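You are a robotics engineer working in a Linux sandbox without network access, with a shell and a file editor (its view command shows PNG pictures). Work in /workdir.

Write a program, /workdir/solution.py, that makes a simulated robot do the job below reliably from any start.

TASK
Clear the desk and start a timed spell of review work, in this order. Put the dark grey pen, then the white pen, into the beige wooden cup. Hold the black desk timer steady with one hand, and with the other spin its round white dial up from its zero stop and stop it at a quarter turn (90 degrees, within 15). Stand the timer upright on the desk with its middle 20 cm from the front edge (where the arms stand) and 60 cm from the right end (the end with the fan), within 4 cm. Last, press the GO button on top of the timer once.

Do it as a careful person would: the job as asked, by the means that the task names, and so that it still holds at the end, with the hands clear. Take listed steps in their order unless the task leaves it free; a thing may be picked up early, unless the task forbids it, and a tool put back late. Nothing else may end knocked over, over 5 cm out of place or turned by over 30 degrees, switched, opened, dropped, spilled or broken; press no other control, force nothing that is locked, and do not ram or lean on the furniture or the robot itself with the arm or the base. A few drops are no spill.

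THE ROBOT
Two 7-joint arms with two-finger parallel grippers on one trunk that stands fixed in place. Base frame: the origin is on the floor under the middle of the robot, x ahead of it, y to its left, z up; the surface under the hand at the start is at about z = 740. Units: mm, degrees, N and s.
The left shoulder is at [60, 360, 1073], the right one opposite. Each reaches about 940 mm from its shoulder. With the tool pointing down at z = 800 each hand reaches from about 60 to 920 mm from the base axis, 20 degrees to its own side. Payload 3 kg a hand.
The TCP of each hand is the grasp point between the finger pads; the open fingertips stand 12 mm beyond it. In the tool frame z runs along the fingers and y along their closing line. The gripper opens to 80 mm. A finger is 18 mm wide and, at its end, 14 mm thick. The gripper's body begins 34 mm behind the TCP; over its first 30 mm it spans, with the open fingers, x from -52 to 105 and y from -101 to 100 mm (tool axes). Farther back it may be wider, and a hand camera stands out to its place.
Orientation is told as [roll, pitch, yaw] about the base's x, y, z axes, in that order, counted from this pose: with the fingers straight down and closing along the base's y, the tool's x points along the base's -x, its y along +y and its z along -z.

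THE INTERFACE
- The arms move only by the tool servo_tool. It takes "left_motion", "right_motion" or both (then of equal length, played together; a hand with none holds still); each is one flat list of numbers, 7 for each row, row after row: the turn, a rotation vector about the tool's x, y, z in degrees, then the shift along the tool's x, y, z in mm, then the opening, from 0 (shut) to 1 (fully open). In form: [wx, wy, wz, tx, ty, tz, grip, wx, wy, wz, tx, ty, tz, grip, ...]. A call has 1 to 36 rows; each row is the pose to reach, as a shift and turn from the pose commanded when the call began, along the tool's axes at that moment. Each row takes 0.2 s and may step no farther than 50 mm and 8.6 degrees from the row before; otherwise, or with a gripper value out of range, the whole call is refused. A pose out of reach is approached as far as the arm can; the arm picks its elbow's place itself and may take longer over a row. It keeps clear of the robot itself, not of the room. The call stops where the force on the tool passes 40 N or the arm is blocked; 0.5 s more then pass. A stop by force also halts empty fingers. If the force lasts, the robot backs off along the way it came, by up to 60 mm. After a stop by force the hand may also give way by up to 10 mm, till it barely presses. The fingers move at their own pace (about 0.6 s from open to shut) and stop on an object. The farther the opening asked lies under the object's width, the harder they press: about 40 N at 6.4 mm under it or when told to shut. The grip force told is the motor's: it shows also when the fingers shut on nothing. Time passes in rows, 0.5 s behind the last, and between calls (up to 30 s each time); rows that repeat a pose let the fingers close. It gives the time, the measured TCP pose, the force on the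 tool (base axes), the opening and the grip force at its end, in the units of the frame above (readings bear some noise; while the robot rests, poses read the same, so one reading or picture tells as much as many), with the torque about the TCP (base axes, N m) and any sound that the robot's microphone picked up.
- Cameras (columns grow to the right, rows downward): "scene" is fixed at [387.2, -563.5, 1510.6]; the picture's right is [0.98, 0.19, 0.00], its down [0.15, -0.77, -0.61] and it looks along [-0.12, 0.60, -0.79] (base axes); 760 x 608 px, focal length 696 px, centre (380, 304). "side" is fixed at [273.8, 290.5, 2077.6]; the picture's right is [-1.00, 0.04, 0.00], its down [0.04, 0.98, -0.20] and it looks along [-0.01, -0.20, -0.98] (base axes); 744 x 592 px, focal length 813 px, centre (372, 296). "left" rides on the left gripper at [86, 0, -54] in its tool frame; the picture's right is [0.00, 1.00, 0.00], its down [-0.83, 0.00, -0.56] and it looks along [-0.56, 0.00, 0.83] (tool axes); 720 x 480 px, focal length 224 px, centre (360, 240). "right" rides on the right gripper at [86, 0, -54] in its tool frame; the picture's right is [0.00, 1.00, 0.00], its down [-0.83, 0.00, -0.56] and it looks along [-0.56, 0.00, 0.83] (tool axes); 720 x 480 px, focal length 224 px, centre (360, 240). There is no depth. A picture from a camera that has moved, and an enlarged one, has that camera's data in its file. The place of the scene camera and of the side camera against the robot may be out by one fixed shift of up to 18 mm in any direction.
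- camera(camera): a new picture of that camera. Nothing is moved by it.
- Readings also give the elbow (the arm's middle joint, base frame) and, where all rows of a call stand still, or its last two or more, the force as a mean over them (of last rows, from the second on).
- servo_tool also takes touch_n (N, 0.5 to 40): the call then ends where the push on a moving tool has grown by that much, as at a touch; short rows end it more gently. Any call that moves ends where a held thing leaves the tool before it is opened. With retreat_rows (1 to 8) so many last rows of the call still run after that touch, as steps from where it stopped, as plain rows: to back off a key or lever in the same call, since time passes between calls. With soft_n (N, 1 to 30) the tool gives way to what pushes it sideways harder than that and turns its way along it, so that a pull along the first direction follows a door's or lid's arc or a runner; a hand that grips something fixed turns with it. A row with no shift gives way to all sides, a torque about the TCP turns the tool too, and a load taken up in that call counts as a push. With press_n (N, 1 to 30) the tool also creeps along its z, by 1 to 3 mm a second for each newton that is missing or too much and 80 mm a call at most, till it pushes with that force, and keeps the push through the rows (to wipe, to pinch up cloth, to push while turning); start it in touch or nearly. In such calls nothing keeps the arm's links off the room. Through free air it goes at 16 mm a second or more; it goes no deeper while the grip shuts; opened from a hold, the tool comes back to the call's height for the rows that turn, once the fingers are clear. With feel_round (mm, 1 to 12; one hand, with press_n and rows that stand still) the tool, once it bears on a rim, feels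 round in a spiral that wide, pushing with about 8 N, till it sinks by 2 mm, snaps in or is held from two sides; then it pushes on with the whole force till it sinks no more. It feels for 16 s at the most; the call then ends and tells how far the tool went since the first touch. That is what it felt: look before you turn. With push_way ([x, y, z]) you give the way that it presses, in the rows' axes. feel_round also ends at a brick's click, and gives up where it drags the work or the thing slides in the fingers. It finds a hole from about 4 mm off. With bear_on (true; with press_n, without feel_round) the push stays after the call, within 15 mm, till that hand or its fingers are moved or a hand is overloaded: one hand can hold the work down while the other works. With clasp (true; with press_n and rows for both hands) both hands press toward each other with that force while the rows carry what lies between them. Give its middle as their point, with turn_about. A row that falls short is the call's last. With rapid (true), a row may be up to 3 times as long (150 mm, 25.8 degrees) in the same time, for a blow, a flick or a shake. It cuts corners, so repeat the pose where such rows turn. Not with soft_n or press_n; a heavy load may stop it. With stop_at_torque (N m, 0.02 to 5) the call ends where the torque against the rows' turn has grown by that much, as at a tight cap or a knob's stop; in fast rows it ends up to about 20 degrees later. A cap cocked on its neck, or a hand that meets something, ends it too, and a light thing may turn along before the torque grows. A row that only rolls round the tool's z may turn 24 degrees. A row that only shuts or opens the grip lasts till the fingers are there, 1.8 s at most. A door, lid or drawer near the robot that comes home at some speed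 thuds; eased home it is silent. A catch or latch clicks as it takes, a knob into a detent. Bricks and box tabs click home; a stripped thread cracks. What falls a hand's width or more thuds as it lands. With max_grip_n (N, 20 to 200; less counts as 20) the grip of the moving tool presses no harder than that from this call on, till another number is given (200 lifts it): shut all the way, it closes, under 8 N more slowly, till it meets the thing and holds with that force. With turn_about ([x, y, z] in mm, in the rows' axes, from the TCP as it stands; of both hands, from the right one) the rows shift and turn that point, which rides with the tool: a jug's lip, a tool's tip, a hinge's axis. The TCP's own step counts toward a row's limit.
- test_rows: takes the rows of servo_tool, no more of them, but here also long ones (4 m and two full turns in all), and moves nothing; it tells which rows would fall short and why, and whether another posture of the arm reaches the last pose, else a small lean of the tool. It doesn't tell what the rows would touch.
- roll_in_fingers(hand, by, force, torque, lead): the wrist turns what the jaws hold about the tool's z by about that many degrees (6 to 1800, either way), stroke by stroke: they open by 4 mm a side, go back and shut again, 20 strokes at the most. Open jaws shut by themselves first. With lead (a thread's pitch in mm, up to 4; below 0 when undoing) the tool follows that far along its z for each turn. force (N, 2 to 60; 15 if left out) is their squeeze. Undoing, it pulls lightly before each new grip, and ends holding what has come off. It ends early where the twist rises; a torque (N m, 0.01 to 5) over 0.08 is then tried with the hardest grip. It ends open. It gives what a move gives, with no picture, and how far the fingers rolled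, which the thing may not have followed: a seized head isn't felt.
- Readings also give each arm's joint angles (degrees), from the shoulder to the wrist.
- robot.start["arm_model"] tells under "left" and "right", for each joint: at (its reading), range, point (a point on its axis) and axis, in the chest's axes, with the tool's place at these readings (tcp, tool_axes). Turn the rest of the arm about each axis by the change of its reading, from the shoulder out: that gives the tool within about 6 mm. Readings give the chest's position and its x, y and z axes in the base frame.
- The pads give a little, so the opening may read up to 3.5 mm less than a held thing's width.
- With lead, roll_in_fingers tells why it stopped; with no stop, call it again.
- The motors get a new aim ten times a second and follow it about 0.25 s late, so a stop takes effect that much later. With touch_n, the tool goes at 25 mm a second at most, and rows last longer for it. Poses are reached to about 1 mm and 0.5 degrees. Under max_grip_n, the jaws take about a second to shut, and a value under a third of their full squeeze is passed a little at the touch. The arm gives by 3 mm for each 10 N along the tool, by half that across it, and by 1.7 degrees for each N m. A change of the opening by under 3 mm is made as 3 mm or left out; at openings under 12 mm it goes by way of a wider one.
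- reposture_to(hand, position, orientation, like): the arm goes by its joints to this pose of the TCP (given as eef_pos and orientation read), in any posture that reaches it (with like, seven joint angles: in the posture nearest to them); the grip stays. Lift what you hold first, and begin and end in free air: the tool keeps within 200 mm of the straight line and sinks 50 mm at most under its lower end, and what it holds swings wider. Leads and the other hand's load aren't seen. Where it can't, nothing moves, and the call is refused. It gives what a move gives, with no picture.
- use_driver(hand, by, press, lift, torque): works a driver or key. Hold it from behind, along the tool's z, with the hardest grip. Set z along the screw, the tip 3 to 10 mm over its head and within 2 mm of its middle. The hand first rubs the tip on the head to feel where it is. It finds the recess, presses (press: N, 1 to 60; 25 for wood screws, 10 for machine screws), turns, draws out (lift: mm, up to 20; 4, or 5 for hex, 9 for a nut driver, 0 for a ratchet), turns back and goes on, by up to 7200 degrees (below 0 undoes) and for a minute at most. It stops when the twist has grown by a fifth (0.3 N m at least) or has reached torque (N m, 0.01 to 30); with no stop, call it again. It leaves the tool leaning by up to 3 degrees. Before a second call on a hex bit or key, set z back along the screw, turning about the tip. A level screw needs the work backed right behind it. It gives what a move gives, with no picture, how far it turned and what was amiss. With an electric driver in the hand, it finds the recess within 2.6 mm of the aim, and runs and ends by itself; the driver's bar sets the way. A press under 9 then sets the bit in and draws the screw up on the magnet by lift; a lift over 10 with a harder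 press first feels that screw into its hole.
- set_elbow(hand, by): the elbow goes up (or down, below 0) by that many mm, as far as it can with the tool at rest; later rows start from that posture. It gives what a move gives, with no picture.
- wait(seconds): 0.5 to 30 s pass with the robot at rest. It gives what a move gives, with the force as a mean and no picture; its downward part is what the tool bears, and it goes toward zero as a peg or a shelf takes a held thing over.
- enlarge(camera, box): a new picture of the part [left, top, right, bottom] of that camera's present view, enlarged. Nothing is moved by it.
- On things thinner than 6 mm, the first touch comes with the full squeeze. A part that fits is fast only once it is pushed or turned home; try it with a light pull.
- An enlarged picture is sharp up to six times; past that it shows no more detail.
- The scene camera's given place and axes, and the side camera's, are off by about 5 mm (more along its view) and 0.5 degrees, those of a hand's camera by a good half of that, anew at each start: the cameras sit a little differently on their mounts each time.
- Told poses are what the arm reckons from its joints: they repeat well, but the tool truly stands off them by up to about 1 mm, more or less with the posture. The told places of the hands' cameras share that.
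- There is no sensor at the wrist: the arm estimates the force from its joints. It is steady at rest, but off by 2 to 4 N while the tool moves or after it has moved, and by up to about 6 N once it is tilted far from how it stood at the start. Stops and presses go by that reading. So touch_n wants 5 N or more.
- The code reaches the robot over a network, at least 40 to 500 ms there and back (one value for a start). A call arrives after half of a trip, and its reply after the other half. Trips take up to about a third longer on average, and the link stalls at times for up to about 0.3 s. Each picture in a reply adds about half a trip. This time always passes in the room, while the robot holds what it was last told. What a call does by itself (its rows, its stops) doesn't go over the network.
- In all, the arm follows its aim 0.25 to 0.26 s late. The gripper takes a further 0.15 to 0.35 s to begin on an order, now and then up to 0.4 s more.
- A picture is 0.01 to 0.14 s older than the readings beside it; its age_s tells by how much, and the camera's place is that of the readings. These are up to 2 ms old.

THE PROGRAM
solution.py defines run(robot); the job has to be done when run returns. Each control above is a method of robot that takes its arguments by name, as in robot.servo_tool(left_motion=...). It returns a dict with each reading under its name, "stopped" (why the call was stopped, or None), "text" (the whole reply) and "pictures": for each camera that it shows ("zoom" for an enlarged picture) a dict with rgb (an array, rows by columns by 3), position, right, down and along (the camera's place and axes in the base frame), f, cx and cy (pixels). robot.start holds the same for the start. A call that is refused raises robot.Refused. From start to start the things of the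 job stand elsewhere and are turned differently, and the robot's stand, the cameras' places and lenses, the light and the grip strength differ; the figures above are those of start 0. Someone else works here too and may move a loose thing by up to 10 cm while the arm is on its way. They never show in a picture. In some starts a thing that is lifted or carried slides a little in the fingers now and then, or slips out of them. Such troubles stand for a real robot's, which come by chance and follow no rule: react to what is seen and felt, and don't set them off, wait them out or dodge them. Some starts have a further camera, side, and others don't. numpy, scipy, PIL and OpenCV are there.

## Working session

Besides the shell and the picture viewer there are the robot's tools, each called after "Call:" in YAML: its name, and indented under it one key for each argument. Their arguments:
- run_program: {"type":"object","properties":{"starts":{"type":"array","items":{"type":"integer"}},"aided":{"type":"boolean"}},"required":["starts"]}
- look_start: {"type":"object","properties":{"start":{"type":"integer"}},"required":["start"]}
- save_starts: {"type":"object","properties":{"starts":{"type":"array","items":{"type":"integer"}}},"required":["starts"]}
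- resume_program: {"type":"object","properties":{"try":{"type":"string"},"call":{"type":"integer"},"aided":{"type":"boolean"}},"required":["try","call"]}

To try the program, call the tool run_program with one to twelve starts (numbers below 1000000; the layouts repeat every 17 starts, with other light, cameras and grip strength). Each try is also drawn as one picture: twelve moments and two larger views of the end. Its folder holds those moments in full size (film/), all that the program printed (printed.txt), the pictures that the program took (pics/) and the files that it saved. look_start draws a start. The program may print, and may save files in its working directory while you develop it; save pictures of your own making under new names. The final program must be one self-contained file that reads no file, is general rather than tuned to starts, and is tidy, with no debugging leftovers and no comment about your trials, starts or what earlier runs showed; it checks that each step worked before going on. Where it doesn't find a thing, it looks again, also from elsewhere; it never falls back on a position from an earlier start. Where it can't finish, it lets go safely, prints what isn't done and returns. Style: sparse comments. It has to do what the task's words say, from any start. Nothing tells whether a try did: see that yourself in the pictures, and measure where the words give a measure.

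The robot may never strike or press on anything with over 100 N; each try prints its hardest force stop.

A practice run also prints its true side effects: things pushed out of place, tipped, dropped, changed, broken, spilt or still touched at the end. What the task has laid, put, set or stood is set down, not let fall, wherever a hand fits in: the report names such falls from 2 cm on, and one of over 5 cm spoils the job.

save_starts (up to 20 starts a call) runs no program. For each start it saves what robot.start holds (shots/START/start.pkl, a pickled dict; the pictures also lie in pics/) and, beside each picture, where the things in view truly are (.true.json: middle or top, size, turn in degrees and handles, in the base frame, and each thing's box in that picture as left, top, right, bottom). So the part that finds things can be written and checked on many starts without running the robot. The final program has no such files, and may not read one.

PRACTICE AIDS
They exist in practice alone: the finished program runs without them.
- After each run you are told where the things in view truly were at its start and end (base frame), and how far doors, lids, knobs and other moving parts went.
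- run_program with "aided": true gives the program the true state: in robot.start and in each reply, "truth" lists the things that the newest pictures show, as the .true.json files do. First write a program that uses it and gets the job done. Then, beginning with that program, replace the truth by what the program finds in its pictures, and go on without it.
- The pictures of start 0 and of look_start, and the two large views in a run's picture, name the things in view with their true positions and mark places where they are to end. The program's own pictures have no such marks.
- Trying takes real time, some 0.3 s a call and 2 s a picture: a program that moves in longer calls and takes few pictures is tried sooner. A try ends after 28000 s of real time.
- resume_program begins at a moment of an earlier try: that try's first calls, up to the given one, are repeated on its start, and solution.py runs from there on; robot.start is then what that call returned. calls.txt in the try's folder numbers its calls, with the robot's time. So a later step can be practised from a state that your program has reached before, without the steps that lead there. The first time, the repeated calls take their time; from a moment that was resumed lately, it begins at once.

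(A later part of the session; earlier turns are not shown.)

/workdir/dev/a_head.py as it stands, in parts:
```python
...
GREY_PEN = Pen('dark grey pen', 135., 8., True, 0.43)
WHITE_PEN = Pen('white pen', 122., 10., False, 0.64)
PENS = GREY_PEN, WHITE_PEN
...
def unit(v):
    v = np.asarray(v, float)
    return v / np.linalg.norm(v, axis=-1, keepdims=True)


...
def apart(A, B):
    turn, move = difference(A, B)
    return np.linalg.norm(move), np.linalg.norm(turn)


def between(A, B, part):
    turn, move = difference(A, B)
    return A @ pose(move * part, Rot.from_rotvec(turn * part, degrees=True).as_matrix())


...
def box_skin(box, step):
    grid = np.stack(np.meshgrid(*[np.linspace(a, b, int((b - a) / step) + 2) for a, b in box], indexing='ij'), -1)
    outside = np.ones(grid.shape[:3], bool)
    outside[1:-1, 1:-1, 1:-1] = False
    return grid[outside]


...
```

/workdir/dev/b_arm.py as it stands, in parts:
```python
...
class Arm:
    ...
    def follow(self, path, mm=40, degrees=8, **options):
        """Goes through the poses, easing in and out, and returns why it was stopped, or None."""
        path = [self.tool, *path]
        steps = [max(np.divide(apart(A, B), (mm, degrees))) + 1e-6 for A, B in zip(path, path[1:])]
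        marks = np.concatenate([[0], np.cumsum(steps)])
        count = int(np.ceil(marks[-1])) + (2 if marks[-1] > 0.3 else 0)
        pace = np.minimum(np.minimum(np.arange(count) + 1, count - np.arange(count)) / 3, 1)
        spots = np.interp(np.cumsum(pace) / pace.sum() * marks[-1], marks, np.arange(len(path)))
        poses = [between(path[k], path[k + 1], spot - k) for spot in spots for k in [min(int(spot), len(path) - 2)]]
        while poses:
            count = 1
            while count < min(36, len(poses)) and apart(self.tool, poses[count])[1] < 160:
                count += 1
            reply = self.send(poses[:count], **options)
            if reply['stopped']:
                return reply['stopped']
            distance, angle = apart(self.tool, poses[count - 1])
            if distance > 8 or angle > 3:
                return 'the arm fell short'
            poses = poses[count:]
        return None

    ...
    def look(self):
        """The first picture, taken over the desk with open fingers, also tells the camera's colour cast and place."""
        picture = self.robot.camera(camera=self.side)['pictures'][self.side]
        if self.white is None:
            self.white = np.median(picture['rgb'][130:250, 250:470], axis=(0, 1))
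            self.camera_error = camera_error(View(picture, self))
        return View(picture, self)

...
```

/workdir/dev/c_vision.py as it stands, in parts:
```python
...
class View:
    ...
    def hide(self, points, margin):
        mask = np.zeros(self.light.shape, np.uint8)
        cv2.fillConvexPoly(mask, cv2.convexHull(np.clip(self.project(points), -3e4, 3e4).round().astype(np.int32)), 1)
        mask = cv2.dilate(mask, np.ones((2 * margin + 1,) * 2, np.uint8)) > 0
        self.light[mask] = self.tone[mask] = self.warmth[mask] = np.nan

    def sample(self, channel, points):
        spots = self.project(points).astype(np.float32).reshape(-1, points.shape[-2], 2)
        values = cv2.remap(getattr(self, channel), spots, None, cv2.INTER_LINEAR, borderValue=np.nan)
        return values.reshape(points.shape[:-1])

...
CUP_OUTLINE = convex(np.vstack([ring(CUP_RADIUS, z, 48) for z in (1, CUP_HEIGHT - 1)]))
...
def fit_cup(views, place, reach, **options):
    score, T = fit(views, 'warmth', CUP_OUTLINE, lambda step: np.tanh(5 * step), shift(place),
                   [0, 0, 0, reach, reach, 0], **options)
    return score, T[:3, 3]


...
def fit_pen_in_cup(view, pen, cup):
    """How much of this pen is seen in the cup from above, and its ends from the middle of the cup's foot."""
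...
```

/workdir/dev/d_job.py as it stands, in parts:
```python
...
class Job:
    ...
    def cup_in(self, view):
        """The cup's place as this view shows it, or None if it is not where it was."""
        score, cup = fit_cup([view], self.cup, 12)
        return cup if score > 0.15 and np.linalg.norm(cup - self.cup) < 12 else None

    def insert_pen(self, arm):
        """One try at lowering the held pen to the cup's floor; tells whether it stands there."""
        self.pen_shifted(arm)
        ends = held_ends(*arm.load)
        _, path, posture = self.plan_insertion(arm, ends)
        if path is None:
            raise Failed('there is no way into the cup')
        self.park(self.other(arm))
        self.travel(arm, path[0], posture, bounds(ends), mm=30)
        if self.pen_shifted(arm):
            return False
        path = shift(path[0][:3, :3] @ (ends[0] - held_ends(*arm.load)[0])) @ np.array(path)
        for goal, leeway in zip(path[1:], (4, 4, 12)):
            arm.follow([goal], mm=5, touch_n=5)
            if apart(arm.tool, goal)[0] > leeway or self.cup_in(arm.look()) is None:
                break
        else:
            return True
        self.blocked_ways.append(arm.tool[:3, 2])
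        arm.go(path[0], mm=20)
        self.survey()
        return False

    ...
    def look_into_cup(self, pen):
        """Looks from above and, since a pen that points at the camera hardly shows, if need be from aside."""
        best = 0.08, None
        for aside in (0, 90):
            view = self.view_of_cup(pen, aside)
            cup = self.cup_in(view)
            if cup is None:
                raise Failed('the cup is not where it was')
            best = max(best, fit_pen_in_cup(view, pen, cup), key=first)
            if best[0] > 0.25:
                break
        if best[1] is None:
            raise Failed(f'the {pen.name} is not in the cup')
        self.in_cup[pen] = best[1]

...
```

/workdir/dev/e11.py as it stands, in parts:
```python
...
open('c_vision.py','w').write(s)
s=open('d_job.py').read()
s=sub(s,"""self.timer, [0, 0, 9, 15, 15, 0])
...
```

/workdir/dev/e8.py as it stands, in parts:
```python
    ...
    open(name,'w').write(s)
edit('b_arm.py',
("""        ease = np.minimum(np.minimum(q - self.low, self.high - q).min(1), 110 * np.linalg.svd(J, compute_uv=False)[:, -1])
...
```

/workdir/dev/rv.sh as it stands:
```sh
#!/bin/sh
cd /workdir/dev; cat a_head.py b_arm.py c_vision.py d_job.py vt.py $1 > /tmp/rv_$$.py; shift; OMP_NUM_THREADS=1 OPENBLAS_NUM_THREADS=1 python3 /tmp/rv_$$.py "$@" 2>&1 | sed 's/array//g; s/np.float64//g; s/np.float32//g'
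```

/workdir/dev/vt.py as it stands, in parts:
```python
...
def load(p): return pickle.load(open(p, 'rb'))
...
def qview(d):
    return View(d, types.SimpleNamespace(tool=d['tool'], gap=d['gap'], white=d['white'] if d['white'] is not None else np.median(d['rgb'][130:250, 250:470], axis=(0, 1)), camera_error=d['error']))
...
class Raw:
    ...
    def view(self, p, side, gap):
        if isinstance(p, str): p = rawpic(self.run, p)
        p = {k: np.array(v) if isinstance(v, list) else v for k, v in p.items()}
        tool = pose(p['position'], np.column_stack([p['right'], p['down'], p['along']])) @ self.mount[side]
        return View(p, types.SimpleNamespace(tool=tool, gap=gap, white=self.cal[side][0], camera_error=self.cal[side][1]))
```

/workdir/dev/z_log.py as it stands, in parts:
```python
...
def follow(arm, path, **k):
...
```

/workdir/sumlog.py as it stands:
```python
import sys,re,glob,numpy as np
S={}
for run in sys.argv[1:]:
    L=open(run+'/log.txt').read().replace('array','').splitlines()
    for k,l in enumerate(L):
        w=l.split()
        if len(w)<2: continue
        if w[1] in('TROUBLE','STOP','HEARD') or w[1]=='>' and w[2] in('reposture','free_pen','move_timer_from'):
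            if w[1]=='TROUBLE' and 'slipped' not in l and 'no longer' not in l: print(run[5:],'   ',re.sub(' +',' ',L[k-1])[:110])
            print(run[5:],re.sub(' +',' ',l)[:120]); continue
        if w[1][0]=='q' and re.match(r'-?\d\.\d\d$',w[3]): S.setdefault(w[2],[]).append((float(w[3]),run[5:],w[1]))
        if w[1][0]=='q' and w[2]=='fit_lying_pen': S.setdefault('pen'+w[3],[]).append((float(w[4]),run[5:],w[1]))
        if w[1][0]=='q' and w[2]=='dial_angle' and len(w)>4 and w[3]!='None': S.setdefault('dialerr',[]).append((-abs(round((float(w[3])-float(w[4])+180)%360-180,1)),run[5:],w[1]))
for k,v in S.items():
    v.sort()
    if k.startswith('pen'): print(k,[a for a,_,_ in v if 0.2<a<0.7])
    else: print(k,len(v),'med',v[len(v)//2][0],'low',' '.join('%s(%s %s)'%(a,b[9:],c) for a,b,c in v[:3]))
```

```bash
cd /workdir/runs; for s in 304 308 309 311; do echo == $s; awk '{printf "%s:%s%s ", $1, int($2), substr($4,1,1)}' 041_start$s/calls.txt; echo; done
```

```text
== 304
1:1s 2:4s 3:4c 4:4c 5:7e 6:8e 7:9e 8:13s 9:17s 10:18c 11:20s 12:20c 13:22s 14:25s 15:26s 16:26c 17:28s 18:29c 19:34s 20:34c 21:38s 22:38c 23:41s 24:41c 25:44s 26:45c 27:46s 28:48s 29:49s 30:53s 31:60s 32:61s 33:62e 34:68s 35:69s 36:73s 37:73e 38:76s 39:80s 40:80c 41:80c 42:83e 43:83e 44:87s 45:92s 46:92c 47:94s 48:95s 49:95s 50:97s 51:99s 52:103s 53:106s 54:106c 55:106c 56:109e 57:114s 58:117s 59:117c 60:119s 61:119c 62:122s 63:122c 64:123s 65:123c 66:129s 67:129c 68:133s 69:133c 70:136s 71:137s 72:140s 73:143s 74:143c 75:143c 76:146e 77:151s 78:154s 79:154c 80:156s 81:156c 82:159s 83:161s 84:162s 85:162c 86:165s 87:165c 88:172s 89:173s 90:173c 91:177s 92:177c 93:180s 94:180c 95:184s 96:184c 97:185s 98:187s 99:189s 100:192s 101:192e 102:196s 103:199s 104:199c 105:199c 106:205s 107:208s 108:208c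 109:210s 110:210c 111:213s 112:213c 113:215s 114:215c 115:223s 116:223c 117:230s 118:230c 119:233s 120:233e 121:236s 122:237e 123:238s 124:241s 125:243s 126:248s 127:249s 128:251s 129:251c 130:254s 131:254e 132:257s 133:257e 134:259s 135:264s 136:268s 137:268c 138:272s 139:272c 140:274s 141:276s 142:279s 143:282s 144:282c 145:282c 146:288s 147:292s 148:292c 149:292e 150:297s 151:303s 152:303c 153:305s 154:305c 155:309s 156:311s 157:315s 158:319s 159:319c 160:319c 
== 308
1:2s 2:3s 3:3c 4:4c 5:6e 6:7e 7:8e 8:12s 9:17s 10:17c 11:19s 12:19c 13:21s 14:24s 15:25s 16:26s 17:27c 18:29s 19:29c 20:33s 21:34s 22:35s 23:36s 24:38s 25:39s 26:42s 27:46s 28:46c 29:46c 30:48e 31:49e 32:54s 33:58s 34:58c 35:60s 36:60c 37:63s 38:65s 39:66s 40:66c 41:69s 42:69c 43:73s 44:74s 45:75s 46:76s 47:78s 48:79s 49:81s 50:84s 51:84c 52:85c 53:87e 54:88e 55:92s 56:96s 57:96c 58:98s 59:98c 60:101s 61:103s 62:104s 63:105c 64:107s 65:107c 66:112s 67:114s 68:115c 69:118s 70:119c 71:121s 72:122c 73:125s 74:125c 75:126s 76:128s 77:130s 78:134s 79:137s 80:144s 81:144e 82:148s 83:151s 84:151c 85:151c 86:154e 87:157s 88:160s 89:160c 90:162s 91:162c 92:165s 93:167s 94:169s 95:169c 96:171s 97:171c 98:178s 99:179s 100:179c 101:180c 102:182s 103:182c 104:186s 105:186c 106:189s 107:189c 108:192s 109:192c 110:194s 111:195s 112:197s 113:202s 114:203s 115:211s 116:211e 117:215s 118:218s 119:218c 120:218c 121:223s 122:227s 123:227c 124:229s 125:229c 126:232s 127:232c 128:234s 129:234c 130:241s 131:241c 132:247s 133:247c 134:250s 135:250e 136:253s 137:254e 138:255s 139:258s 140:259s 141:265s 142:266s 143:268s 144:268c 145:270s 146:270e 147:274s 148:274e 149:276s 150:280s 151:284s 152:284c 153:288s 154:288c 155:291s 156:292s 157:296s 158:298s 159:298c 160:298c 161:303s 162:307s 163:307c 164:307e 165:310s 166:310c 167:311s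 168:312c 169:316s 170:318s 171:321s 172:324s 173:324c 174:324c 
== 309
1:1s 2:3s 3:4c 4:4c 5:7e 6:8e 7:9e 8:13s 9:16s 10:17c 11:18s 12:19c 13:21s 14:24s 15:24s 16:26s 17:26c 18:28s 19:28c 20:34s 21:36s 22:36s 23:37s 24:39s 25:40s 26:41s 27:45s 28:48s 29:49c 30:49c 31:51e 32:52e 33:54e 34:58s 35:61s 36:61c 37:63s 38:64c 39:66s 40:69s 41:70s 42:70c 43:72s 44:72c 45:75s 46:76s 47:77s 48:78s 49:80s 50:83s 51:86s 52:86c 53:86c 54:89e 55:90e 56:91e 57:92e 58:96s 59:100s 60:100c 61:102s 62:102c 63:105s 64:107s 65:109s 66:109c 67:111s 68:111c 69:117s 70:120s 71:120c 72:124s 73:124c 74:127s 75:127c 76:131s 77:131c 78:132s 79:134s 80:136s 81:141s 82:143s 83:149s 84:151s 85:151e 86:156s 87:157s 88:160s 89:160c 90:160c 91:163e 92:164e 93:164e 94:168s 95:171s 96:172c 97:174s 98:174c 99:176s 100:179s 101:180s 102:180c 103:183s 104:183c 105:190s 106:190c 107:194s 108:194c 109:197s 110:197c 111:200s 112:200c 113:202s 114:204s 115:205s 116:210s 117:212s 118:218s 119:220s 120:220e 121:225s 122:227s 123:229s 124:229c 125:230c 126:235s 127:238s 128:239c 129:240s 130:240c 131:243s 132:244c 133:246s 134:246c 135:252s 136:252c 137:259s 138:259c 139:262s 140:262e 141:265s 142:265e 143:267s 144:269s 145:271s 146:277s 147:278s 148:280s 149:280c 150:282s 151:282e 152:286s 153:286e 154:288s 155:293s 156:296s 157:297c 158:300s 159:301c 160:303s 161:305s 162:308s 163:311s 164:311c 165:311c 166:316s 167:320s 168:320c 169:321e 170:325s 171:331s 172:331c 173:333s 174:333c 175:338s 176:340s 177:344s 178:347s 179:347c 180:347c 
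== 311
1:2s 2:4s 3:4c 4:4c 5:7e 6:8e 7:9e 8:13s 9:17s 10:17c 11:19s 12:19c 13:22s 14:24s 15:26s 16:26c 17:28s 18:28c 19:33s 20:34s 21:35s 22:36s 23:38s 24:39s 25:41s 26:44s 27:45c 28:45c 29:47e 30:48e 31:49e 32:53s 33:57s 34:57c 35:59s 36:59c 37:61s 38:64s 39:65s 40:66s 41:66c 42:68s 43:68c 44:71s 45:72s 46:73s 47:74s 48:76s 49:77s 50:80s 51:83s 52:83c 53:83c 54:86e 55:87e 56:88e 57:92s 58:96s 59:99s 60:99c 61:101s 62:101c 63:104s 64:106s 65:107s 66:108s 67:109c 68:110s 69:111s 70:112s 71:113s 72:115s 73:120s 74:122s 75:126s 76:126c 77:126c 78:129e 79:130e 80:131e 81:135s 82:139s 83:139c 84:141s 85:141c 86:142s 87:143s 88:145s 89:147s 90:149s 91:152s 92:153c 93:153c 94:155e 95:157e 96:157e 97:162s 98:167s 99:167c 100:169s 101:169c 102:171s 103:173s 104:175s 105:175c 106:177s 107:177c 108:181s 109:181c 110:185s 111:185c 112:188s 113:189c 114:192s 115:192c 116:193s 117:195s 118:197s 119:203s 120:207s 121:207e 122:209s 123:213s 124:213c 125:213c 126:216e 127:217e 128:221s 129:226s 130:226c 131:228s 132:228c 133:230s 134:233s 135:234s 136:234c 137:236s 138:236c 139:242s 140:242c 141:246s 142:246c 143:249s 144:249c 145:252s 146:252c 147:253s 148:255s 149:257s 150:263s 151:267s 152:267e 153:270s 154:273s 155:274s 156:277r 157:278s 158:278c 159:278c 160:285s 161:288s 162:288c 163:289s 164:290c 165:292s 166:293c 167:294s 168:294c 169:302s 170:302c 171:309s 172:309c 173:312s 174:312e 175:316s 176:316e 177:317s 178:320s 179:321s 180:327s 181:328s 182:330s 183:330c 184:332s 185:332e 186:336s 187:336e 188:338s 189:342s 190:346s 191:346c 192:350s 193:350c 194:353s 195:354s 196:357s 197:360s 198:360c 199:361c 200:366s 201:369s 202:369c 203:369e 204:371s 205:372c 206:373s 207:373c 208:378s 209:380s 210:382s 211:386s 212:386c 213:386c 
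```

```bash
cd /workdir/dev
ls ../runs/*/q*_view_of_cup.pkl | wc -l; ls ../runs/*/q*look_into_cup.pkl 2>/dev/null | wc -l
cat > v80.py <<'E'
def masked(view, cup, ends, r):
    view.hide(cup + np.vstack(ends[:, None] + unit(box_skin([[-1, 1]] * 3, 1)) * r), 1)
    return view
rows = []
for run in sorted(glob.glob('/workdir/runs/0[2-4]*')):
    fs = sorted(glob.glob(run + '/q*_view_of_cup.pkl') + glob.glob(run + '/q*_look_into_cup.pkl'))
    grey = None
    for f in fs:
        d = load(f); K = d['truth']; v = qview(d)
        s, cup = fit_cup([v], d['cup'], 12)
        c = np.array(K['wooden pen cup']['centre'])
        inside = {p: 'pen%d' % p.length in K and np.linalg.norm(np.array(K['pen%d' % p.length]['centre'])[:2] - c[:2]) < 35 for p in PENS}
        aside = np.linalg.norm((v.place - cup)[:2]) > 40
        g, ge = fit_pen_in_cup(v, GREY_PEN, cup); w, we = fit_pen_in_cup(v, WHITE_PEN, cup)
        if not aside: grey = ge
        wm = fit_pen_in_cup(masked(qview(d), cup, grey, 5), WHITE_PEN, cup)[0]
        rows.append((inside[WHITE_PEN], aside, inside[GREY_PEN], round(g, 2), round(w, 2), round(wm, 2), f[14:32]))
for key in product((False, True), (False, True)):
    R = [r for r in rows if r[:2] == key]
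    print('white in %s aside %s' % key, len(R))
    print('  grey', np.sort([r[3] for r in R if r[2]])[:12].tolist(), 'not in', [r[3] for r in R if not r[2]])
    R.sort(key=lambda r: r[5], reverse=not key[0])
    print('  white', [r[4:] for r in R[:8]])
E
sh rv.sh v80.py
```

```text
79
41
white in False aside False 39
  grey [0.25, 0.29, 0.3, 0.31, 0.32, 0.33, 0.34, 0.34, 0.35, 0.36, 0.37, 0.37] not in []
  white [((0.01), (0.06), '021_start104/q016_'), ((-0.0), (0.06), '025_start116/q013_'), ((-0.0), (0.05), '021_start100/q014_'), ((0.01), (0.05), '021_start102/q020_'), ((0.01), (0.05), '021_start103/q014_'), ((0.01), (0.05), '021_start13/q042_v'), ((-0.0), (0.05), '024_start109/q015_'), ((0.01), (0.05), '024_start110/q014_')]
white in False aside True 0
  grey [] not in []
  white []
white in True aside False 39
  grey [0.29, 0.31, 0.31, 0.34, 0.39, 0.4, 0.42, 0.43, 0.43, 0.44, 0.44, 0.44] not in []
  white [((0.53), (0.05), '038_start116/q027_'), ((0.51), (0.06), '021_start103/q032_'), ((0.29), (0.06), '021_start105/q051_'), ((0.52), (0.06), '032_start200/q044_'), ((0.47), (0.07), '032_start207/q036_'), ((0.39), (0.08), '021_start100/q027_'), ((0.33), (0.08), '021_start102/q032_'), ((0.36), (0.08), '024_start114/q034_')]
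white in True aside True 1
  grey [0.25] not in []
  white [((0.21), (0.21), '021_start101/q043_')]
```

Call:
save_starts:
  starts: [303]

```text
shots/303: start.pkl, pics/000_scene.true.json, pics/000_right.true.json, pics/000_left.true.json, pics/000_side.true.json
```

```bash
cd /workdir/dev; cat > v81.py <<'E'
R = Raw('041_start303', 303)
cup0 = np.array([281., -118, 740])
for n, side in (('218', 'right'), ('223', 'left'), ('242', 'right'), ('246', 'left'), ('265', 'right'), ('270', 'left')):
    v = R.view(n + '_zoom', side, 80)
    s, cup = fit_cup([v], cup0, 12)
    print(n, round(s, 2), cup, v.place, [round(float(fit_pen_in_cup(v, p, cup)[0]), 2) for p in PENS])
for n in ('026_left', '029_left', '031_left', '034_left', '085_right', '087_right', '104_right', '120_right', '167_right', '182_right', '197_right'):
    v = R.view(n, n[4:], 9)
    pts = cup0 + CUP_OUTLINE(v.place - cup0)[0]
    print(n, np.isfinite(v.sample('light', pts)).mean(), round(fit_cup([v], cup0, 12)[0], 2))
fr = []
for f in sorted(glob.glob('/workdir/runs/0[34]*/q*_insert_pen.pkl')):
    d = load(f); v = qview(d); cup0 = d['cup']
    fr.append((np.isfinite(v.sample('light', cup0 + CUP_OUTLINE(v.place - cup0)[0])).mean(), round(float(fit_cup([v], cup0, 12)[0]), 2), f[14:32]))
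fr.sort(); print(len(fr), fr[:14])
for f in sorted(glob.glob('/workdir/runs/021_start101/q*_view_of_cup.pkl')):
    d = load(f); v = qview(d); s, cup = fit_cup([v], d['cup'], 12); print(f, [round(float(fit_pen_in_cup(v, p, cup)[0]), 2) for p in PENS])
E
sh rv.sh v81.py
```

```text
218 0.44 [ 280.4 -118.   740. ] [ 280.9 -114.7 1009. ] [0.24, 0.0]
223 0.29 [ 278.7 -115.5  740. ] [ 376.  -113.2 1014.7] [0.15, -0.01]
242 0.43 [ 280.2 -117.8  740. ] [ 279.4 -114.3 1008.9] [0.26, -0.0]
246 0.31 [ 280.7 -115.9  740. ] [ 373.1 -112.4 1013.9] [0.17, 0.03]
265 0.45 [ 280.2 -118.   740. ] [ 279.2 -113.9 1008.9] [0.26, -0.0]
270 0.3 [ 280.3 -116.1  740. ] [ 374.9 -112.  1013.3] [0.12, 0.08]
026_left 0.0 0.14
029_left 0.44 0.37
031_left 0.62 0.32
034_left 1.0 0.28
085_right 0.0 0.0
087_right 0.0 0.05
104_right 0.0 0.01
120_right 0.0 0.09
167_right 0.0 0.01
182_right 0.0 0.01
197_right 0.0 0.02
120 [((0.18), 0.49, '038_start116/q010_'), ((0.27), 0.6, '032_start200/q041_'), ((0.31), 0.52, '040_start128/q026_'), ((0.35), 0.52, '032_start200/q021_'), ((0.36), 0.52, '040_start124/q024_'), ((0.36), 0.61, '037_start204/q032_'), ((0.36), 0.66, '040_start124/q011_'), ((0.37), 0.5, '038_start200/q013_'), ((0.37), 0.67, '040_start121/q012_'), ((0.38), 0.49, '040_start127/q027_'), ((0.38), 0.6, '038_start25/q011_i'), ((0.38), 0.67, '032_start204/q022_'), ((0.38), 0.67, '038_start121/q010_'), ((0.39), 0.64, '032_start204/q035_')]
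/workdir/runs/021_start101/q022_view_of_cup.pkl [0.46, -0.0]
/workdir/runs/021_start101/q042_view_of_cup.pkl [0.48, 0.13]
/workdir/runs/021_start101/q043_view_of_cup.pkl [0.25, 0.21]
```

```bash
cd /workdir/dev; cat ed.py; python3 - <<'E'
import re
def sub(f, a, b):
    s = open(f).read(); assert s.count(a) == 1, (f, a, s.count(a)); open(f, 'w').write(s.replace(a, b))
sub('b_arm.py', '''        while poses:
            count = 1
''', '''        while poses:
            if max(np.divide(apart(self.tool, poses[0]), (48, 8.3))) > 1:
                poses.insert(0, between(self.tool, poses[0], 0.5))
            count = 1
''')
sub('d_job.py', '''    def insert_pen(self, arm):
''', '''    def cup_gone(self, view):
        """Tells whether the cup is missing from a view that takes in its place."""
        outline = self.cup + CUP_OUTLINE(view.place - self.cup)[0]
        return np.isfinite(view.sample('light', outline)).mean() > 0.16 and self.cup_in(view) is None

    def insert_pen(self, arm):
''')
sub('d_job.py', "leeway or self.cup_in(arm.look()) is None:", "leeway or self.cup_gone(arm.look()):")
sub('d_job.py', "best = 0.08, None", "best = 0.13, None")
E
grep -n "mm=48\|degrees=" b_arm.py d_job.py | head -20; sh build.sh a_head.py b_arm.py c_vision.py d_job.py z_log.py
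```

```text
def sub(s, a, b):
    assert s.count(a) == 1, (s.count(a), a)
    return s.replace(a, b)
def cut(s, a, b, new):
    i = s.index(a); j = s.index(b, i) if b else len(s)
    return s[:i] + new + s[j:]
def rd(p): return open('/workdir/dev/' + p).read()
def wr(p, s): open('/workdir/dev/' + p, 'w').write(s)
b_arm.py:85:        turn = Rot.from_euler('xyz', self.readings[self.side + '_orientation'], degrees=True).as_matrix()
b_arm.py:128:    def follow(self, path, mm=40, degrees=8, **options):
d_job.py:127:        angles = Rot.from_matrix(high[:3, :3] @ HAND_DOWN).as_euler('xyz', degrees=True)
d_job.py:134:            self.travel(arm, self.park_pose(arm), mm=48)
d_job.py:182:            self.travel(arm, pose(places[arm], HAND_DOWN), mm=48)
d_job.py:514:        arm.go(*[T @ grip for T in (*route[1:-2], end)], mm=20, degrees=5)
d_job.py:518:            arm.go(end @ arm.load[1], mm=10, degrees=3)
d_job.py:542:                arm.follow([upright @ arm.load[1]], mm=10, degrees=4)
d_job.py:600:        arm.go(*timer @ tips @ grip, mm=8, degrees=4)
d_job.py:619:            turner.go(turner.tool @ spin('z', turn), degrees=4)
```

Call:
run_program:
  starts: [303,320,308,311]
  aided: true

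```text
start 303: the program ran to its end; ended at 313 s after 173 calls; force stops 0; side effects: none; picture: runs/043_start303/film.png
truly, at the start (base frame, mm): pen middle [460.0, 408.0, 744.0], turned 172.0 degrees; wooden pen cup middle [281.0, -118.0, 782.0], turned -47.0 degrees; pen middle [376.0, 4.0, 745.0], turned -28.0 degrees; desk timer middle [439.0, 232.0, 782.0], turned -64.0 degrees; timer dial middle [401.0, 245.0, 784.0], turned to 0.0 degrees (shut 0.0, open 300.0); desk front strip top [370.0, 300.0, 740.0], turned -90.0 degrees; timer start button middle [452.0, 205.0, 823.0], slid to -0.0 (shut 0.0, open 2.0); booklet middle [643.0, 432.0, 747.0], its own corners [[639.0, 306.0, 743.0], [646.0, 310.0, 745.0], [534.0, 488.0, 740.0], [528.0, 484.0, 740.0]], 52% lying open; note sheet middle [652.0, 419.0, 749.0], its own corners [[635.0, 311.0, 743.0], [752.0, 376.0, 752.0], [669.0, 527.0, 752.0], [552.0, 461.0, 741.0]], 100% lying open; control key middle [651.0, 561.0, 746.0], slid to -0.0 (shut 0.0, open 1.0); right arrow key middle [674.0, 310.0, 746.0], slid to -0.0 (shut 0.0, open 1.0); up arrow key middle [691.0, 333.0, 747.0], slid to -0.0 (shut 0.0, open 1.0); letter d key middle [695.0, 495.0, 748.0], slid to -0.0 (shut 0.0, open 1.0); left shift key middle [671.0, 553.0, 747.0], slid to -0.0 (shut 0.0, open 1.0); letter s key middle [694.0, 514.0, 748.0], slid to -0.0 (shut 0.0, open 1.0); right shift key middle [693.0, 312.0, 747.0], slid to -0.0 (shut 0.0, open 1.0)
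truly, at the end (base frame, mm): pen middle [298.0, -122.0, 811.0], turned 167.0 degrees; wooden pen cup middle [281.0, -118.0, 782.0], turned -47.0 degrees; pen middle [274.0, -119.0, 799.0], turned -139.0 degrees; desk timer middle [441.0, 0.0, 782.0], turned 20.0 degrees; timer dial middle [424.0, -36.0, 784.0], turned to 89.3 degrees (shut 0.0, open 300.0); desk front strip top [370.0, 300.0, 740.0], turned -90.0 degrees; timer start button middle [469.0, 10.0, 823.0], slid to -0.0 (shut 0.0, open 2.0); rubber stamp middle [620.0, -330.0, 779.0], turned -85.0 degrees
truly, parts that move: timer dial turns from 0 (shut) to 300 (open) degrees: 0 at the start, 0 to 89.3 on the way, 89.3 at the end; timer start button slides from 0 (shut) to 2 (open) mm: -0 at the start, -0 to 1.4 on the way, -0 at the end; control key slides from 0 (shut) to 1 (open) mm: -0 at the start, -0 to -0 on the way, -0 at the end; right arrow key slides from 0 (shut) to 1 (open) mm: -0 at the start, -0 to -0 on the way, -0 at the end; up arrow key slides from 0 (shut) to 1 (open) mm: -0 at the start, -0 to -0 on the way, -0 at the end; letter d key slides from 0 (shut) to 1 (open) mm: -0 at the start, -0 to -0 on the way, -0 at the end; left shift key slides from 0 (shut) to 1 (open) mm: -0 at the start, -0 to -0 on the way, -0 at the end; letter s key slides from 0 (shut) to 1 (open) mm: -0 at the start, -0 to -0 on the way, -0 at the end
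Setback: the white pen is not where it was.
Done.

start 320: the program ran to its end; ended at 240 s after 128 calls; force stops 0; side effects: none; picture: runs/043_start320/film.png
truly, at the start (base frame, mm): pen middle [460.0, 408.0, 744.0], turned 171.0 degrees; wooden pen cup middle [281.0, -118.0, 782.0], turned -47.0 degrees; pen middle [376.0, 4.0, 745.0], turned -28.0 degrees; desk timer middle [439.0, 232.0, 782.0], turned -64.0 degrees; timer dial middle [402.0, 245.0, 784.0], turned to 0.0 degrees (shut 0.0, open 300.0); desk front strip top [370.0, 300.0, 740.0], turned -90.0 degrees; timer start button middle [452.0, 205.0, 823.0], slid to -0.0 (shut 0.0, open 2.0); control key middle [652.0, 560.0, 746.0], slid to -0.0 (shut 0.0, open 1.0); booklet middle [643.0, 432.0, 747.0], its own corners [[639.0, 306.0, 743.0], [646.0, 310.0, 745.0], [534.0, 488.0, 740.0], [528.0, 484.0, 740.0]], 52% lying open; note sheet middle [652.0, 419.0, 749.0], its own corners [[635.0, 311.0, 743.0], [753.0, 376.0, 752.0], [669.0, 527.0, 752.0], [552.0, 461.0, 741.0]], 100% lying open; letter z key middle [674.0, 522.0, 747.0], slid to -0.0 (shut 0.0, open 1.0); left shift key middle [671.0, 553.0, 747.0], slid to -0.0 (shut 0.0, open 1.0); letter a key middle [692.0, 533.0, 748.0], slid to -0.0 (shut 0.0, open 1.0); letter s key middle [694.0, 514.0, 748.0], slid to -0.0 (shut 0.0, open 1.0); caps lock key middle [690.0, 559.0, 748.0], slid to -0.0 (shut 0.0, open 1.0); letter d key middle [696.0, 495.0, 748.0], slid to -0.0 (shut 0.0, open 1.0)
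truly, at the end (base frame, mm): pen middle [270.0, -114.0, 807.0], turned -31.0 degrees; wooden pen cup middle [281.0, -118.0, 782.0], turned -47.0 degrees; pen middle [266.0, -122.0, 804.0], turned 148.0 degrees; desk timer middle [439.0, 1.0, 782.0], turned 19.0 degrees; timer dial middle [422.0, -35.0, 784.0], turned to 92.3 degrees (shut 0.0, open 300.0); desk front strip top [370.0, 300.0, 740.0], turned -90.0 degrees; timer start button middle [467.0, 11.0, 823.0], slid to -0.0 (shut 0.0, open 2.0); rubber stamp middle [620.0, -330.0, 779.0], turned -85.0 degrees
truly, parts that move: timer dial turns from 0 (shut) to 300 (open) degrees: 0 at the start, 0 to 92.6 on the way, 92.3 at the end; timer start button slides from 0 (shut) to 2 (open) mm: -0 at the start, -0 to 1.2 on the way, -0 at the end; control key slides from 0 (shut) to 1 (open) mm: -0 at the start, -0 to -0 on the way, -0 at the end; letter z key slides from 0 (shut) to 1 (open) mm: -0 at the start, -0 to -0 on the way, -0 at the end; left shift key slides from 0 (shut) to 1 (open) mm: -0 at the start, -0 to -0 on the way, -0 at the end; letter a key slides from 0 (shut) to 1 (open) mm: -0 at the start, -0 to -0 on the way, -0 at the end; letter s key slides from 0 (shut) to 1 (open) mm: -0 at the start, -0 to -0 on the way, -0 at the end; caps lock key slides from 0 (shut) to 1 (open) mm: -0 at the start, -0 to -0 on the way, -0 at the end
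Done.

start 308: the program ran to its end; ended at 330 s after 182 calls; force stops 0; side effects: none; picture: runs/043_start308/film.png
truly, at the start (base frame, mm): pen middle [417.0, 186.0, 744.0], turned -4.0 degrees; wooden pen cup middle [379.0, -327.0, 782.0], turned 125.0 degrees; pen middle [339.0, -224.0, 745.0], turned 27.0 degrees; desk timer middle [379.0, 95.0, 782.0], turned 104.0 degrees; timer dial middle [413.0, 75.0, 784.0], turned to 0.0 degrees (shut 0.0, open 300.0); desk front strip top [370.0, 250.0, 740.0], turned -90.0 degrees; timer start button middle [372.0, 124.0, 823.0], slid to -0.0 (shut 0.0, open 2.0); rubber stamp middle [620.0, -380.0, 779.0], turned -85.0 degrees; right arrow key middle [674.0, 260.0, 746.0], slid to -0.0 (shut 0.0, open 1.0); note sheet middle [652.0, 369.0, 749.0], its own corners [[635.0, 261.0, 743.0], [753.0, 326.0, 752.0], [669.0, 477.0, 752.0], [552.0, 411.0, 741.0]], 100% lying open; booklet middle [643.0, 382.0, 747.0], its own corners [[639.0, 256.0, 743.0], [646.0, 260.0, 745.0], [534.0, 438.0, 740.0], [528.0, 434.0, 740.0]], 52% lying open; up arrow key middle [691.0, 283.0, 747.0], slid to -0.0 (shut 0.0, open 1.0); right shift key middle [693.0, 261.0, 747.0], slid to -0.0 (shut 0.0, open 1.0); enter key middle [712.0, 268.0, 748.0], slid to -0.0 (shut 0.0, open 1.0); quote key middle [709.0, 294.0, 748.0], slid to -0.0 (shut 0.0, open 1.0); right bracket key middle [729.0, 281.0, 749.0], slid to -0.0 (shut 0.0, open 1.0)
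truly, at the end (base frame, mm): pen middle [371.0, -332.0, 804.0], turned -167.0 degrees; wooden pen cup middle [379.0, -327.0, 782.0], turned 125.0 degrees; pen middle [361.0, -324.0, 806.0], turned -154.0 degrees; desk timer middle [443.0, -46.0, 782.0], turned 41.0 degrees; timer dial middle [440.0, -86.0, 784.0], turned to 88.2 degrees (shut 0.0, open 300.0); desk front strip top [370.0, 250.0, 740.0], turned -90.0 degrees; timer start button middle [465.0, -27.0, 823.0], slid to -0.0 (shut 0.0, open 2.0); rubber stamp middle [620.0, -380.0, 779.0], turned -85.0 degrees
truly, parts that move: timer dial turns from 0 (shut) to 300 (open) degrees: 0 at the start, 0 to 88.2 on the way, 88.2 at the end; timer start button slides from 0 (shut) to 2 (open) mm: -0 at the start, -0 to 1.4 on the way, -0 at the end; right arrow key slides from 0 (shut) to 1 (open) mm: -0 at the start, -0 to -0 on the way, -0 at the end; up arrow key slides from 0 (shut) to 1 (open) mm: -0 at the start, -0 to -0 on the way, -0 at the end; right shift key slides from 0 (shut) to 1 (open) mm: -0 at the start, -0 to -0 on the way, -0 at the end; enter key slides from 0 (shut) to 1 (open) mm: -0 at the start, -0 to -0 on the way, -0 at the end; quote key slides from 0 (shut) to 1 (open) mm: -0 at the start, -0 to -0 on the way, -0 at the end; right bracket key slides from 0 (shut) to 1 (open) mm: -0 at the start, -0 to -0 on the way, -0 at the end
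Setback: it slipped out of the fingers.
Setback: the dark grey pen is not where it was.
Setback: it slipped out of the fingers.
Done.

start 311: the program ran to its end; ended at 281 s after 146 calls; force stops 0; side effects: none; picture: runs/043_start311/film.png
truly, at the start (base frame, mm): pen middle [547.0, 253.0, 744.0], turned 109.0 degrees; wooden pen cup middle [446.0, -281.0, 782.0], turned -171.0 degrees; pen middle [385.0, 31.0, 745.0], turned -139.0 degrees; desk timer middle [509.0, 81.0, 782.0], turned -43.0 degrees; timer dial middle [469.0, 79.0, 784.0], turned to 0.0 degrees (shut 0.0, open 300.0); desk front strip top [420.0, 250.0, 740.0], turned -90.0 degrees; timer start button middle [531.0, 61.0, 823.0], slid to -0.0 (shut 0.0, open 2.0); note sheet middle [702.0, 369.0, 749.0], its own corners [[685.0, 261.0, 743.0], [802.0, 326.0, 752.0], [719.0, 477.0, 752.0], [602.0, 411.0, 741.0]], 100% lying open; down arrow key middle [722.0, 281.0, 746.0], slid to -0.0 (shut 0.0, open 1.0); booklet middle [693.0, 382.0, 747.0], its own corners [[689.0, 256.0, 743.0], [696.0, 260.0, 745.0], [584.0, 438.0, 740.0], [578.0, 434.0, 740.0]], 52% lying open; right arrow key middle [724.0, 260.0, 746.0], slid to -0.0 (shut 0.0, open 1.0); up arrow key middle [741.0, 283.0, 747.0], slid to -0.0 (shut 0.0, open 1.0); right shift key middle [743.0, 262.0, 747.0], slid to -0.0 (shut 0.0, open 1.0); quote key middle [759.0, 294.0, 748.0], slid to -0.0 (shut 0.0, open 1.0); enter key middle [762.0, 268.0, 748.0], slid to -0.0 (shut 0.0, open 1.0); left bracket key middle [778.0, 301.0, 749.0], slid to -0.0 (shut 0.0, open 1.0)
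truly, at the end (base frame, mm): pen middle [437.0, -284.0, 805.0], turned -145.0 degrees; wooden pen cup middle [446.0, -281.0, 782.0], turned -171.0 degrees; pen middle [446.0, -296.0, 801.0], turned -161.0 degrees; desk timer middle [492.0, -47.0, 782.0], turned 40.0 degrees; timer dial middle [489.0, -86.0, 784.0], turned to 88.5 degrees (shut 0.0, open 300.0); desk front strip top [420.0, 250.0, 740.0], turned -90.0 degrees; timer start button middle [515.0, -27.0, 823.0], slid to -0.0 (shut 0.0, open 2.0); rubber stamp middle [670.0, -380.0, 779.0], turned -85.0 degrees
truly, parts that move: timer dial turns from 0 (shut) to 300 (open) degrees: 0 at the start, 0 to 88.5 on the way, 88.5 at the end; timer start button slides from 0 (shut) to 2 (open) mm: -0 at the start, -0 to 1.4 on the way, -0 at the end; down arrow key slides from 0 (shut) to 1 (open) mm: -0 at the start, -0 to -0 on the way, -0 at the end; right arrow key slides from 0 (shut) to 1 (open) mm: -0 at the start, -0 to -0 on the way, -0 at the end; up arrow key slides from 0 (shut) to 1 (open) mm: -0 at the start, -0 to -0 on the way, -0 at the end; right shift key slides from 0 (shut) to 1 (open) mm: -0 at the start, -0 to -0 on the way, -0 at the end; quote key slides from 0 (shut) to 1 (open) mm: -0 at the start, -0 to -0 on the way, -0 at the end; enter key slides from 0 (shut) to 1 (open) mm: -0 at the start, -0 to -0 on the way, -0 at the end
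Setback: it slipped out of the fingers.
Done.
```

```bash
cd /workdir; python3 sumlog.py runs/043_*; echo; sed 's/array//g; s/  */ /g' runs/043_start303/log.txt | cut -c1-170 | sed -n 1,200p | grep -v "find_clutter\|camera_error" | awk '$1<230' | tail -75
```

```text
043_start303     94.0 q21 fit_lying_pen 122.0 0.03 [381.1 -0.6] -27 
043_start303 94.0 TROUBLE take_pen the white pen is not where it was [([ 340. , 719.7, 1141.2]), ([409.5, -13.2, 781.3])] [79.5, 28.5
043_start303 167.1 > reposture left 
043_start303 300.1 HEARD click 10
043_start308 25.4 STOP servo_tool stopped in row 6 (right hand): the held thing left the tool; the comma None [([461.8, 183.3, 848.1]
043_start308 27.8 TROUBLE take_pen it slipped out of the fingers [([ 343.5, 719.8, 1139.6]), ([461.8, 183.3, 848.1])] [79.9, 0.0] [([
043_start308 29.7 TROUBLE lay_pen_down the pen is no longer in the fingers [([ 343.4, 719.8, 1139.6]), ([461.7, 183.4, 848.1])] [79.9
043_start308     51.8 q14 fit_lying_pen 135.0 0.49 [451.7 169.1] -6 [-40.4 -1.1 0. 0. ]
043_start308 51.8 TROUBLE take_pen the dark grey pen is not where it was [([474.2, 162.8, 780.1]), ([ 340.7, -720.2, 1139. ])] [28.4,
043_start308 149.3 STOP servo_tool stopped in row 4 (right hand): the held thing left the tool; the comma None [([ 370.5, -208.8, 812
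043_start308 151.0 TROUBLE take_pen it slipped out of the fingers [([ 339.7, 720.3, 1141. ]), ([ 370.5, -208.8, 812.9])] [79.9, 0.0] 
043_start308 152.8 TROUBLE lay_pen_down the pen is no longer in the fingers [([ 340.2, 720. , 1141. ]), ([ 370.3, -209. , 812.7])] [7
043_start308 316.9 HEARD click 10
043_start311 86.9 STOP servo_tool stopped in row 7 (left hand): the held thing left the tool; the comman None [([358.7, 6.2, 853.9])]
043_start311 89.0 TROUBLE take_pen it slipped out of the fingers [([358.7, 6.2, 853.9]), ([ 339.5, -719.9, 1141.2])] [0.0, 79.9] [([ 
043_start311 90.7 TROUBLE lay_pen_down the pen is no longer in the fingers [([358.8, 6.3, 853.8]), ([ 339.5, -719.9, 1141.2])] [0.0, 
043_start311 267.6 HEARD click 10
043_start320 226.8 HEARD click 10
find_timer 26 med 0.77 low 0.58(303 q23) 0.6(303 q38) 0.63(303 q2)
find_cup 26 med 0.72 low 0.68(303 q48) 0.68(320 q46) 0.69(303 q38)
pen135.0 [0.49]
pen122.0 [0.27, 0.27, 0.28, 0.28, 0.3, 0.31, 0.32, 0.38, 0.4, 0.4, 0.42, 0.42, 0.43, 0.43, 0.46, 0.61]
fit_held_pen 33 med 0.54 low 0.34(320 q10) 0.39(303 q10) 0.42(311 q29)
fit_cup 33 med 0.42 low 0.27(303 q13) 0.28(303 q33) 0.28(320 q13)
fit_pen_in_cup 9 med 0.44 low 0.07(303 q14) 0.32(308 q48) 0.33(320 q14)
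fit_timer 27 med 0.77 low 0.56(308 q69) 0.57(320 q50) 0.58(303 q41)
fit_held_timer 29 med 0.78 low 0.68(311 q42) 0.71(303 q42) 0.71(311 q41)
fit_dial 32 med 0.79 low 0.57(311 q44) 0.61(311 q47) 0.62(320 q39)
dialerr 12 med -2.0 low -2.7(303 q65) -2.5(311 q53) -2.3(320 q42)

4.4 q5 fit_lying_pen 135.0 0.08 [383.9 11.3] 152 
4.4 q5 fit_lying_pen 122.0 0.86 [374.6 6. ] -28 [-2.2 1.1 0. -0.3]
4.4 > take_pen dark grey pen left (24, 30) 
15.5 q6 fit_lying_pen 135.0 1.03 [458.4 407.7] 171 [ 1.5 0.5 0. -0.8]
17.4 q7 fit_lying_pen 135.0 1.11 [457.8 407.4] 171 [ 2.1 1. 0. -0.8]
23.4 q8 fit_held_pen 0.68 [-0.4 0.2 -0.3] [ 1.4 -1. 0.8]
25.6 > insert_pen left
25.6 q9 fit_held_pen 0.67 [ 0. -0.3 0. ] [ 1.9 -1.1 1. ]
33.5 q10 fit_held_pen 0.39 [ 0. -1.7 0. ] [ 2.8 -1.9 -1.6]
37.2 q11 fit_cup 0.49 [0.1 2.5] [-1.6 3.4]
40.1 q12 fit_cup 0.29 [ 3.9 -0.5] [2.2 0.4]
43.3 q13 fit_cup 0.27 [1.5 1.2] [-0.2 2. ]
48.0 > look_into_cup dark grey pen
59.8 q14 fit_cup 0.40 [ 0.6 -0.9] [-1.1 -0.1]
59.8 q14 fit_pen_in_cup 0.07 [[17.0, 14.0, 6.0], [-40.0, -16.0, 125.0]]
71.9 q15 fit_cup 0.29 [1.5 0.7] [-0.2 1.5]
71.9 q15 fit_pen_in_cup 0.48 [[-4.0, -7.0, 6.0], [-33.0, 11.0, 137.0]]
71.9 > put_in_cup white pen
81.9 q17 find_timer 0.64 [438.4 232.5 740. ] -63 up 1.0 [ 0. 0. 1. -0.7 -0.3 -0.3]
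81.9 q17 find_cup 0.73 [ 279.5 -116.7] [-1.5 1.3]
81.9 q18 fit_lying_pen 122.0 0.28 [ 589.1 -455.9] 174 [-259.1 435.7 0. 22.1]
81.9 q19 fit_lying_pen 122.0 0.85 [373.9 6.8] -28 [-3.2 1.5 0. -0.3]
81.9 > take_pen white pen right (24, 30) 
92.1 q20 fit_lying_pen 122.0 0.83 [376.5 4.1] -28 [ 0.4 0.3 0. -0.3]
94.0 q21 fit_lying_pen 122.0 0.03 [381.1 -0.6] -27 
94.0 TROUBLE take_pen the white pen is not where it was [([ 340. , 719.7, 1141.2]), ([409.5, -13.2, 781.3])] [79.5, 28.5] [([-40., -19., -11., 128., -4., 70., -49.]), ([ 
94.0 > let_go
99.0 > put_in_cup white pen
104.8 q23 find_timer 0.58 [439.2 232.4 740. ] -65 up 1.0 [ 0. 0. -0.6 -0.2 0.4 -0.3]
104.8 q23 find_cup 0.71 [ 278.5 -117.5] [-2.5 0.5]
104.8 q24 fit_lying_pen 122.0 0.30 [ 590.3 -455.1] 174 [-286.2 387.5 0. 22. ]
104.8 q25 fit_lying_pen 122.0 0.92 [348.3 -40.6] -28 [ 2.3 0.5 0. -0.5]
104.8 > take_pen white pen left (24, 30) 
114.5 q26 fit_lying_pen 122.0 0.85 [344.1 -39.3] -28 [-2. -0.2 0. -0.3]
116.4 q27 fit_lying_pen 122.0 0.80 [343.5 -39.6] -28 [-2.4 -0.9 0. -0.5]
122.3 q28 fit_held_pen 0.53 [-1.3 -0.9 -0.7] [ 0.8 -1.6 0.4]
124.5 > insert_pen left
124.5 q29 fit_held_pen 0.48 [-0. -0. -0.] [ 0.2 -1.8 0.4]
130.9 q30 fit_held_pen 0.64 [-4.4 -2.3 7. ] [-0.2 -2.2 -1.6]
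130.9 > insert_pen left
130.9 q31 fit_held_pen 0.65 [-0. -0.2 -0. ] [-0.2 -2.3 -1.6]
134.7 q32 fit_held_pen 0.68 [0. 0.3 0. ] [ 0.5 -2.5 -1.8]
138.5 q33 fit_cup 0.28 [0.4 3.1] [-2.1 3.6]
141.4 q34 fit_cup 0.30 [4.4 0.7] [1.9 1.2]
144.3 SHORT insert_pen left stopped in row 11 (left hand): the force on the touch 5 mm 5 left 11.5 [-2.5 -2. -3.6] [ -10. 66. 70. 113. -22. 68. -108.]
144.3 q35 fit_cup 0.29 [1.6 1.4] [-0.9 1.9]
148.9 > look_into_cup white pen
161.1 q36 fit_cup 0.42 [ 1.6 -0.7] [-0.9 -0.2]
161.1 q36 fit_pen_in_cup 0.50 [[4.0, 7.0, 6.0], [-29.0, -19.0, 120.0]]
161.1 > tend_timer
167.1 > reposture left 
172.2 q38 find_timer 0.60 [439.3 232.4 740. ] -65 up 1.0 [ 0. 0. -0.6 -0.2 0.4 -0.3]
172.2 q38 find_cup 0.69 [ 279.4 -117.4] [-1.6 0.6]
172.2 > take_timer left 
180.2 q39 fit_timer 0.75 [2.2 0.3] [ 0. 0. -0.3 -1.4 -1.4 -0.3]
181.9 q40 fit_timer 0.71 [0.2 0.1] [ 0. 0. -0.1 -1.5 -1.6 -0.3]
184.9 q41 fit_timer 0.58 [0.6 0.1] [ 0. 0. -0. -2. -1.9 -0.3]
186.9 q42 fit_held_timer 0.71 [1.3 0.2] [ 0.1 0.1 0.4 -1.2 -1. 1.1]
186.9 > carry left 
194.2 q43 fit_held_timer 0.72 [21.6 0.4] [-0.8 -0.3 0.2 -2.1 -1.9 2.5]
196.7 q44 fit_held_timer 0.73 [0.8 0.6] [-1.1 0.1 0.2 -2.1 -2.2 2.7]
196.7 > carry left 
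201.4 q45 fit_held_timer 0.83 [0.9 0.3] [-1. -0.3 0. -1.7 -2.1 2.2]
201.4 > set_down_timer left
204.6 SHORT set_down_timer left stopped in row 7 (left hand): the force on the t touch 6 mm 4 left 9.1 [ 0. 0.8 -2.8] [ 30. 28. 5. 118. 19. 46. 40.]
204.6 q46 fit_held_timer 0.80 [1.5 0.4] [-0.7 0.3 0. -1.8 -2.1 0.9]
208.5 > tend_timer
214.2 q48 find_timer 0.77 [439.8 1.1 740. ] 19 up 1.0 [ 0. 0. 0.1 -0.1 0.2 -0.3]
214.2 q48 find_cup 0.68 [ 279. -117.1] [-2. 0.9]
214.2 > take_timer left 
222.6 q49 fit_timer 0.82 [1.2 0.3] [ 0. 0. -0.2 -1.3 -0.3 -0.3]
224.3 q50 fit_timer 0.77 [0.5 0. ] [ 0. 0. -0.2 -1.8 -0.1 -0.3]
227.3 q51 fit_timer 0.64 [0.6 0.1] [ 0. 0. -0.2 -2.3 -0.2 -0.3]
229.2 q52 fit_held_timer 0.74 [1.3 0.1] [ 0.1 0.1 -0.3 -1.8 0.2 0.9]
229.2 > carry left 
```

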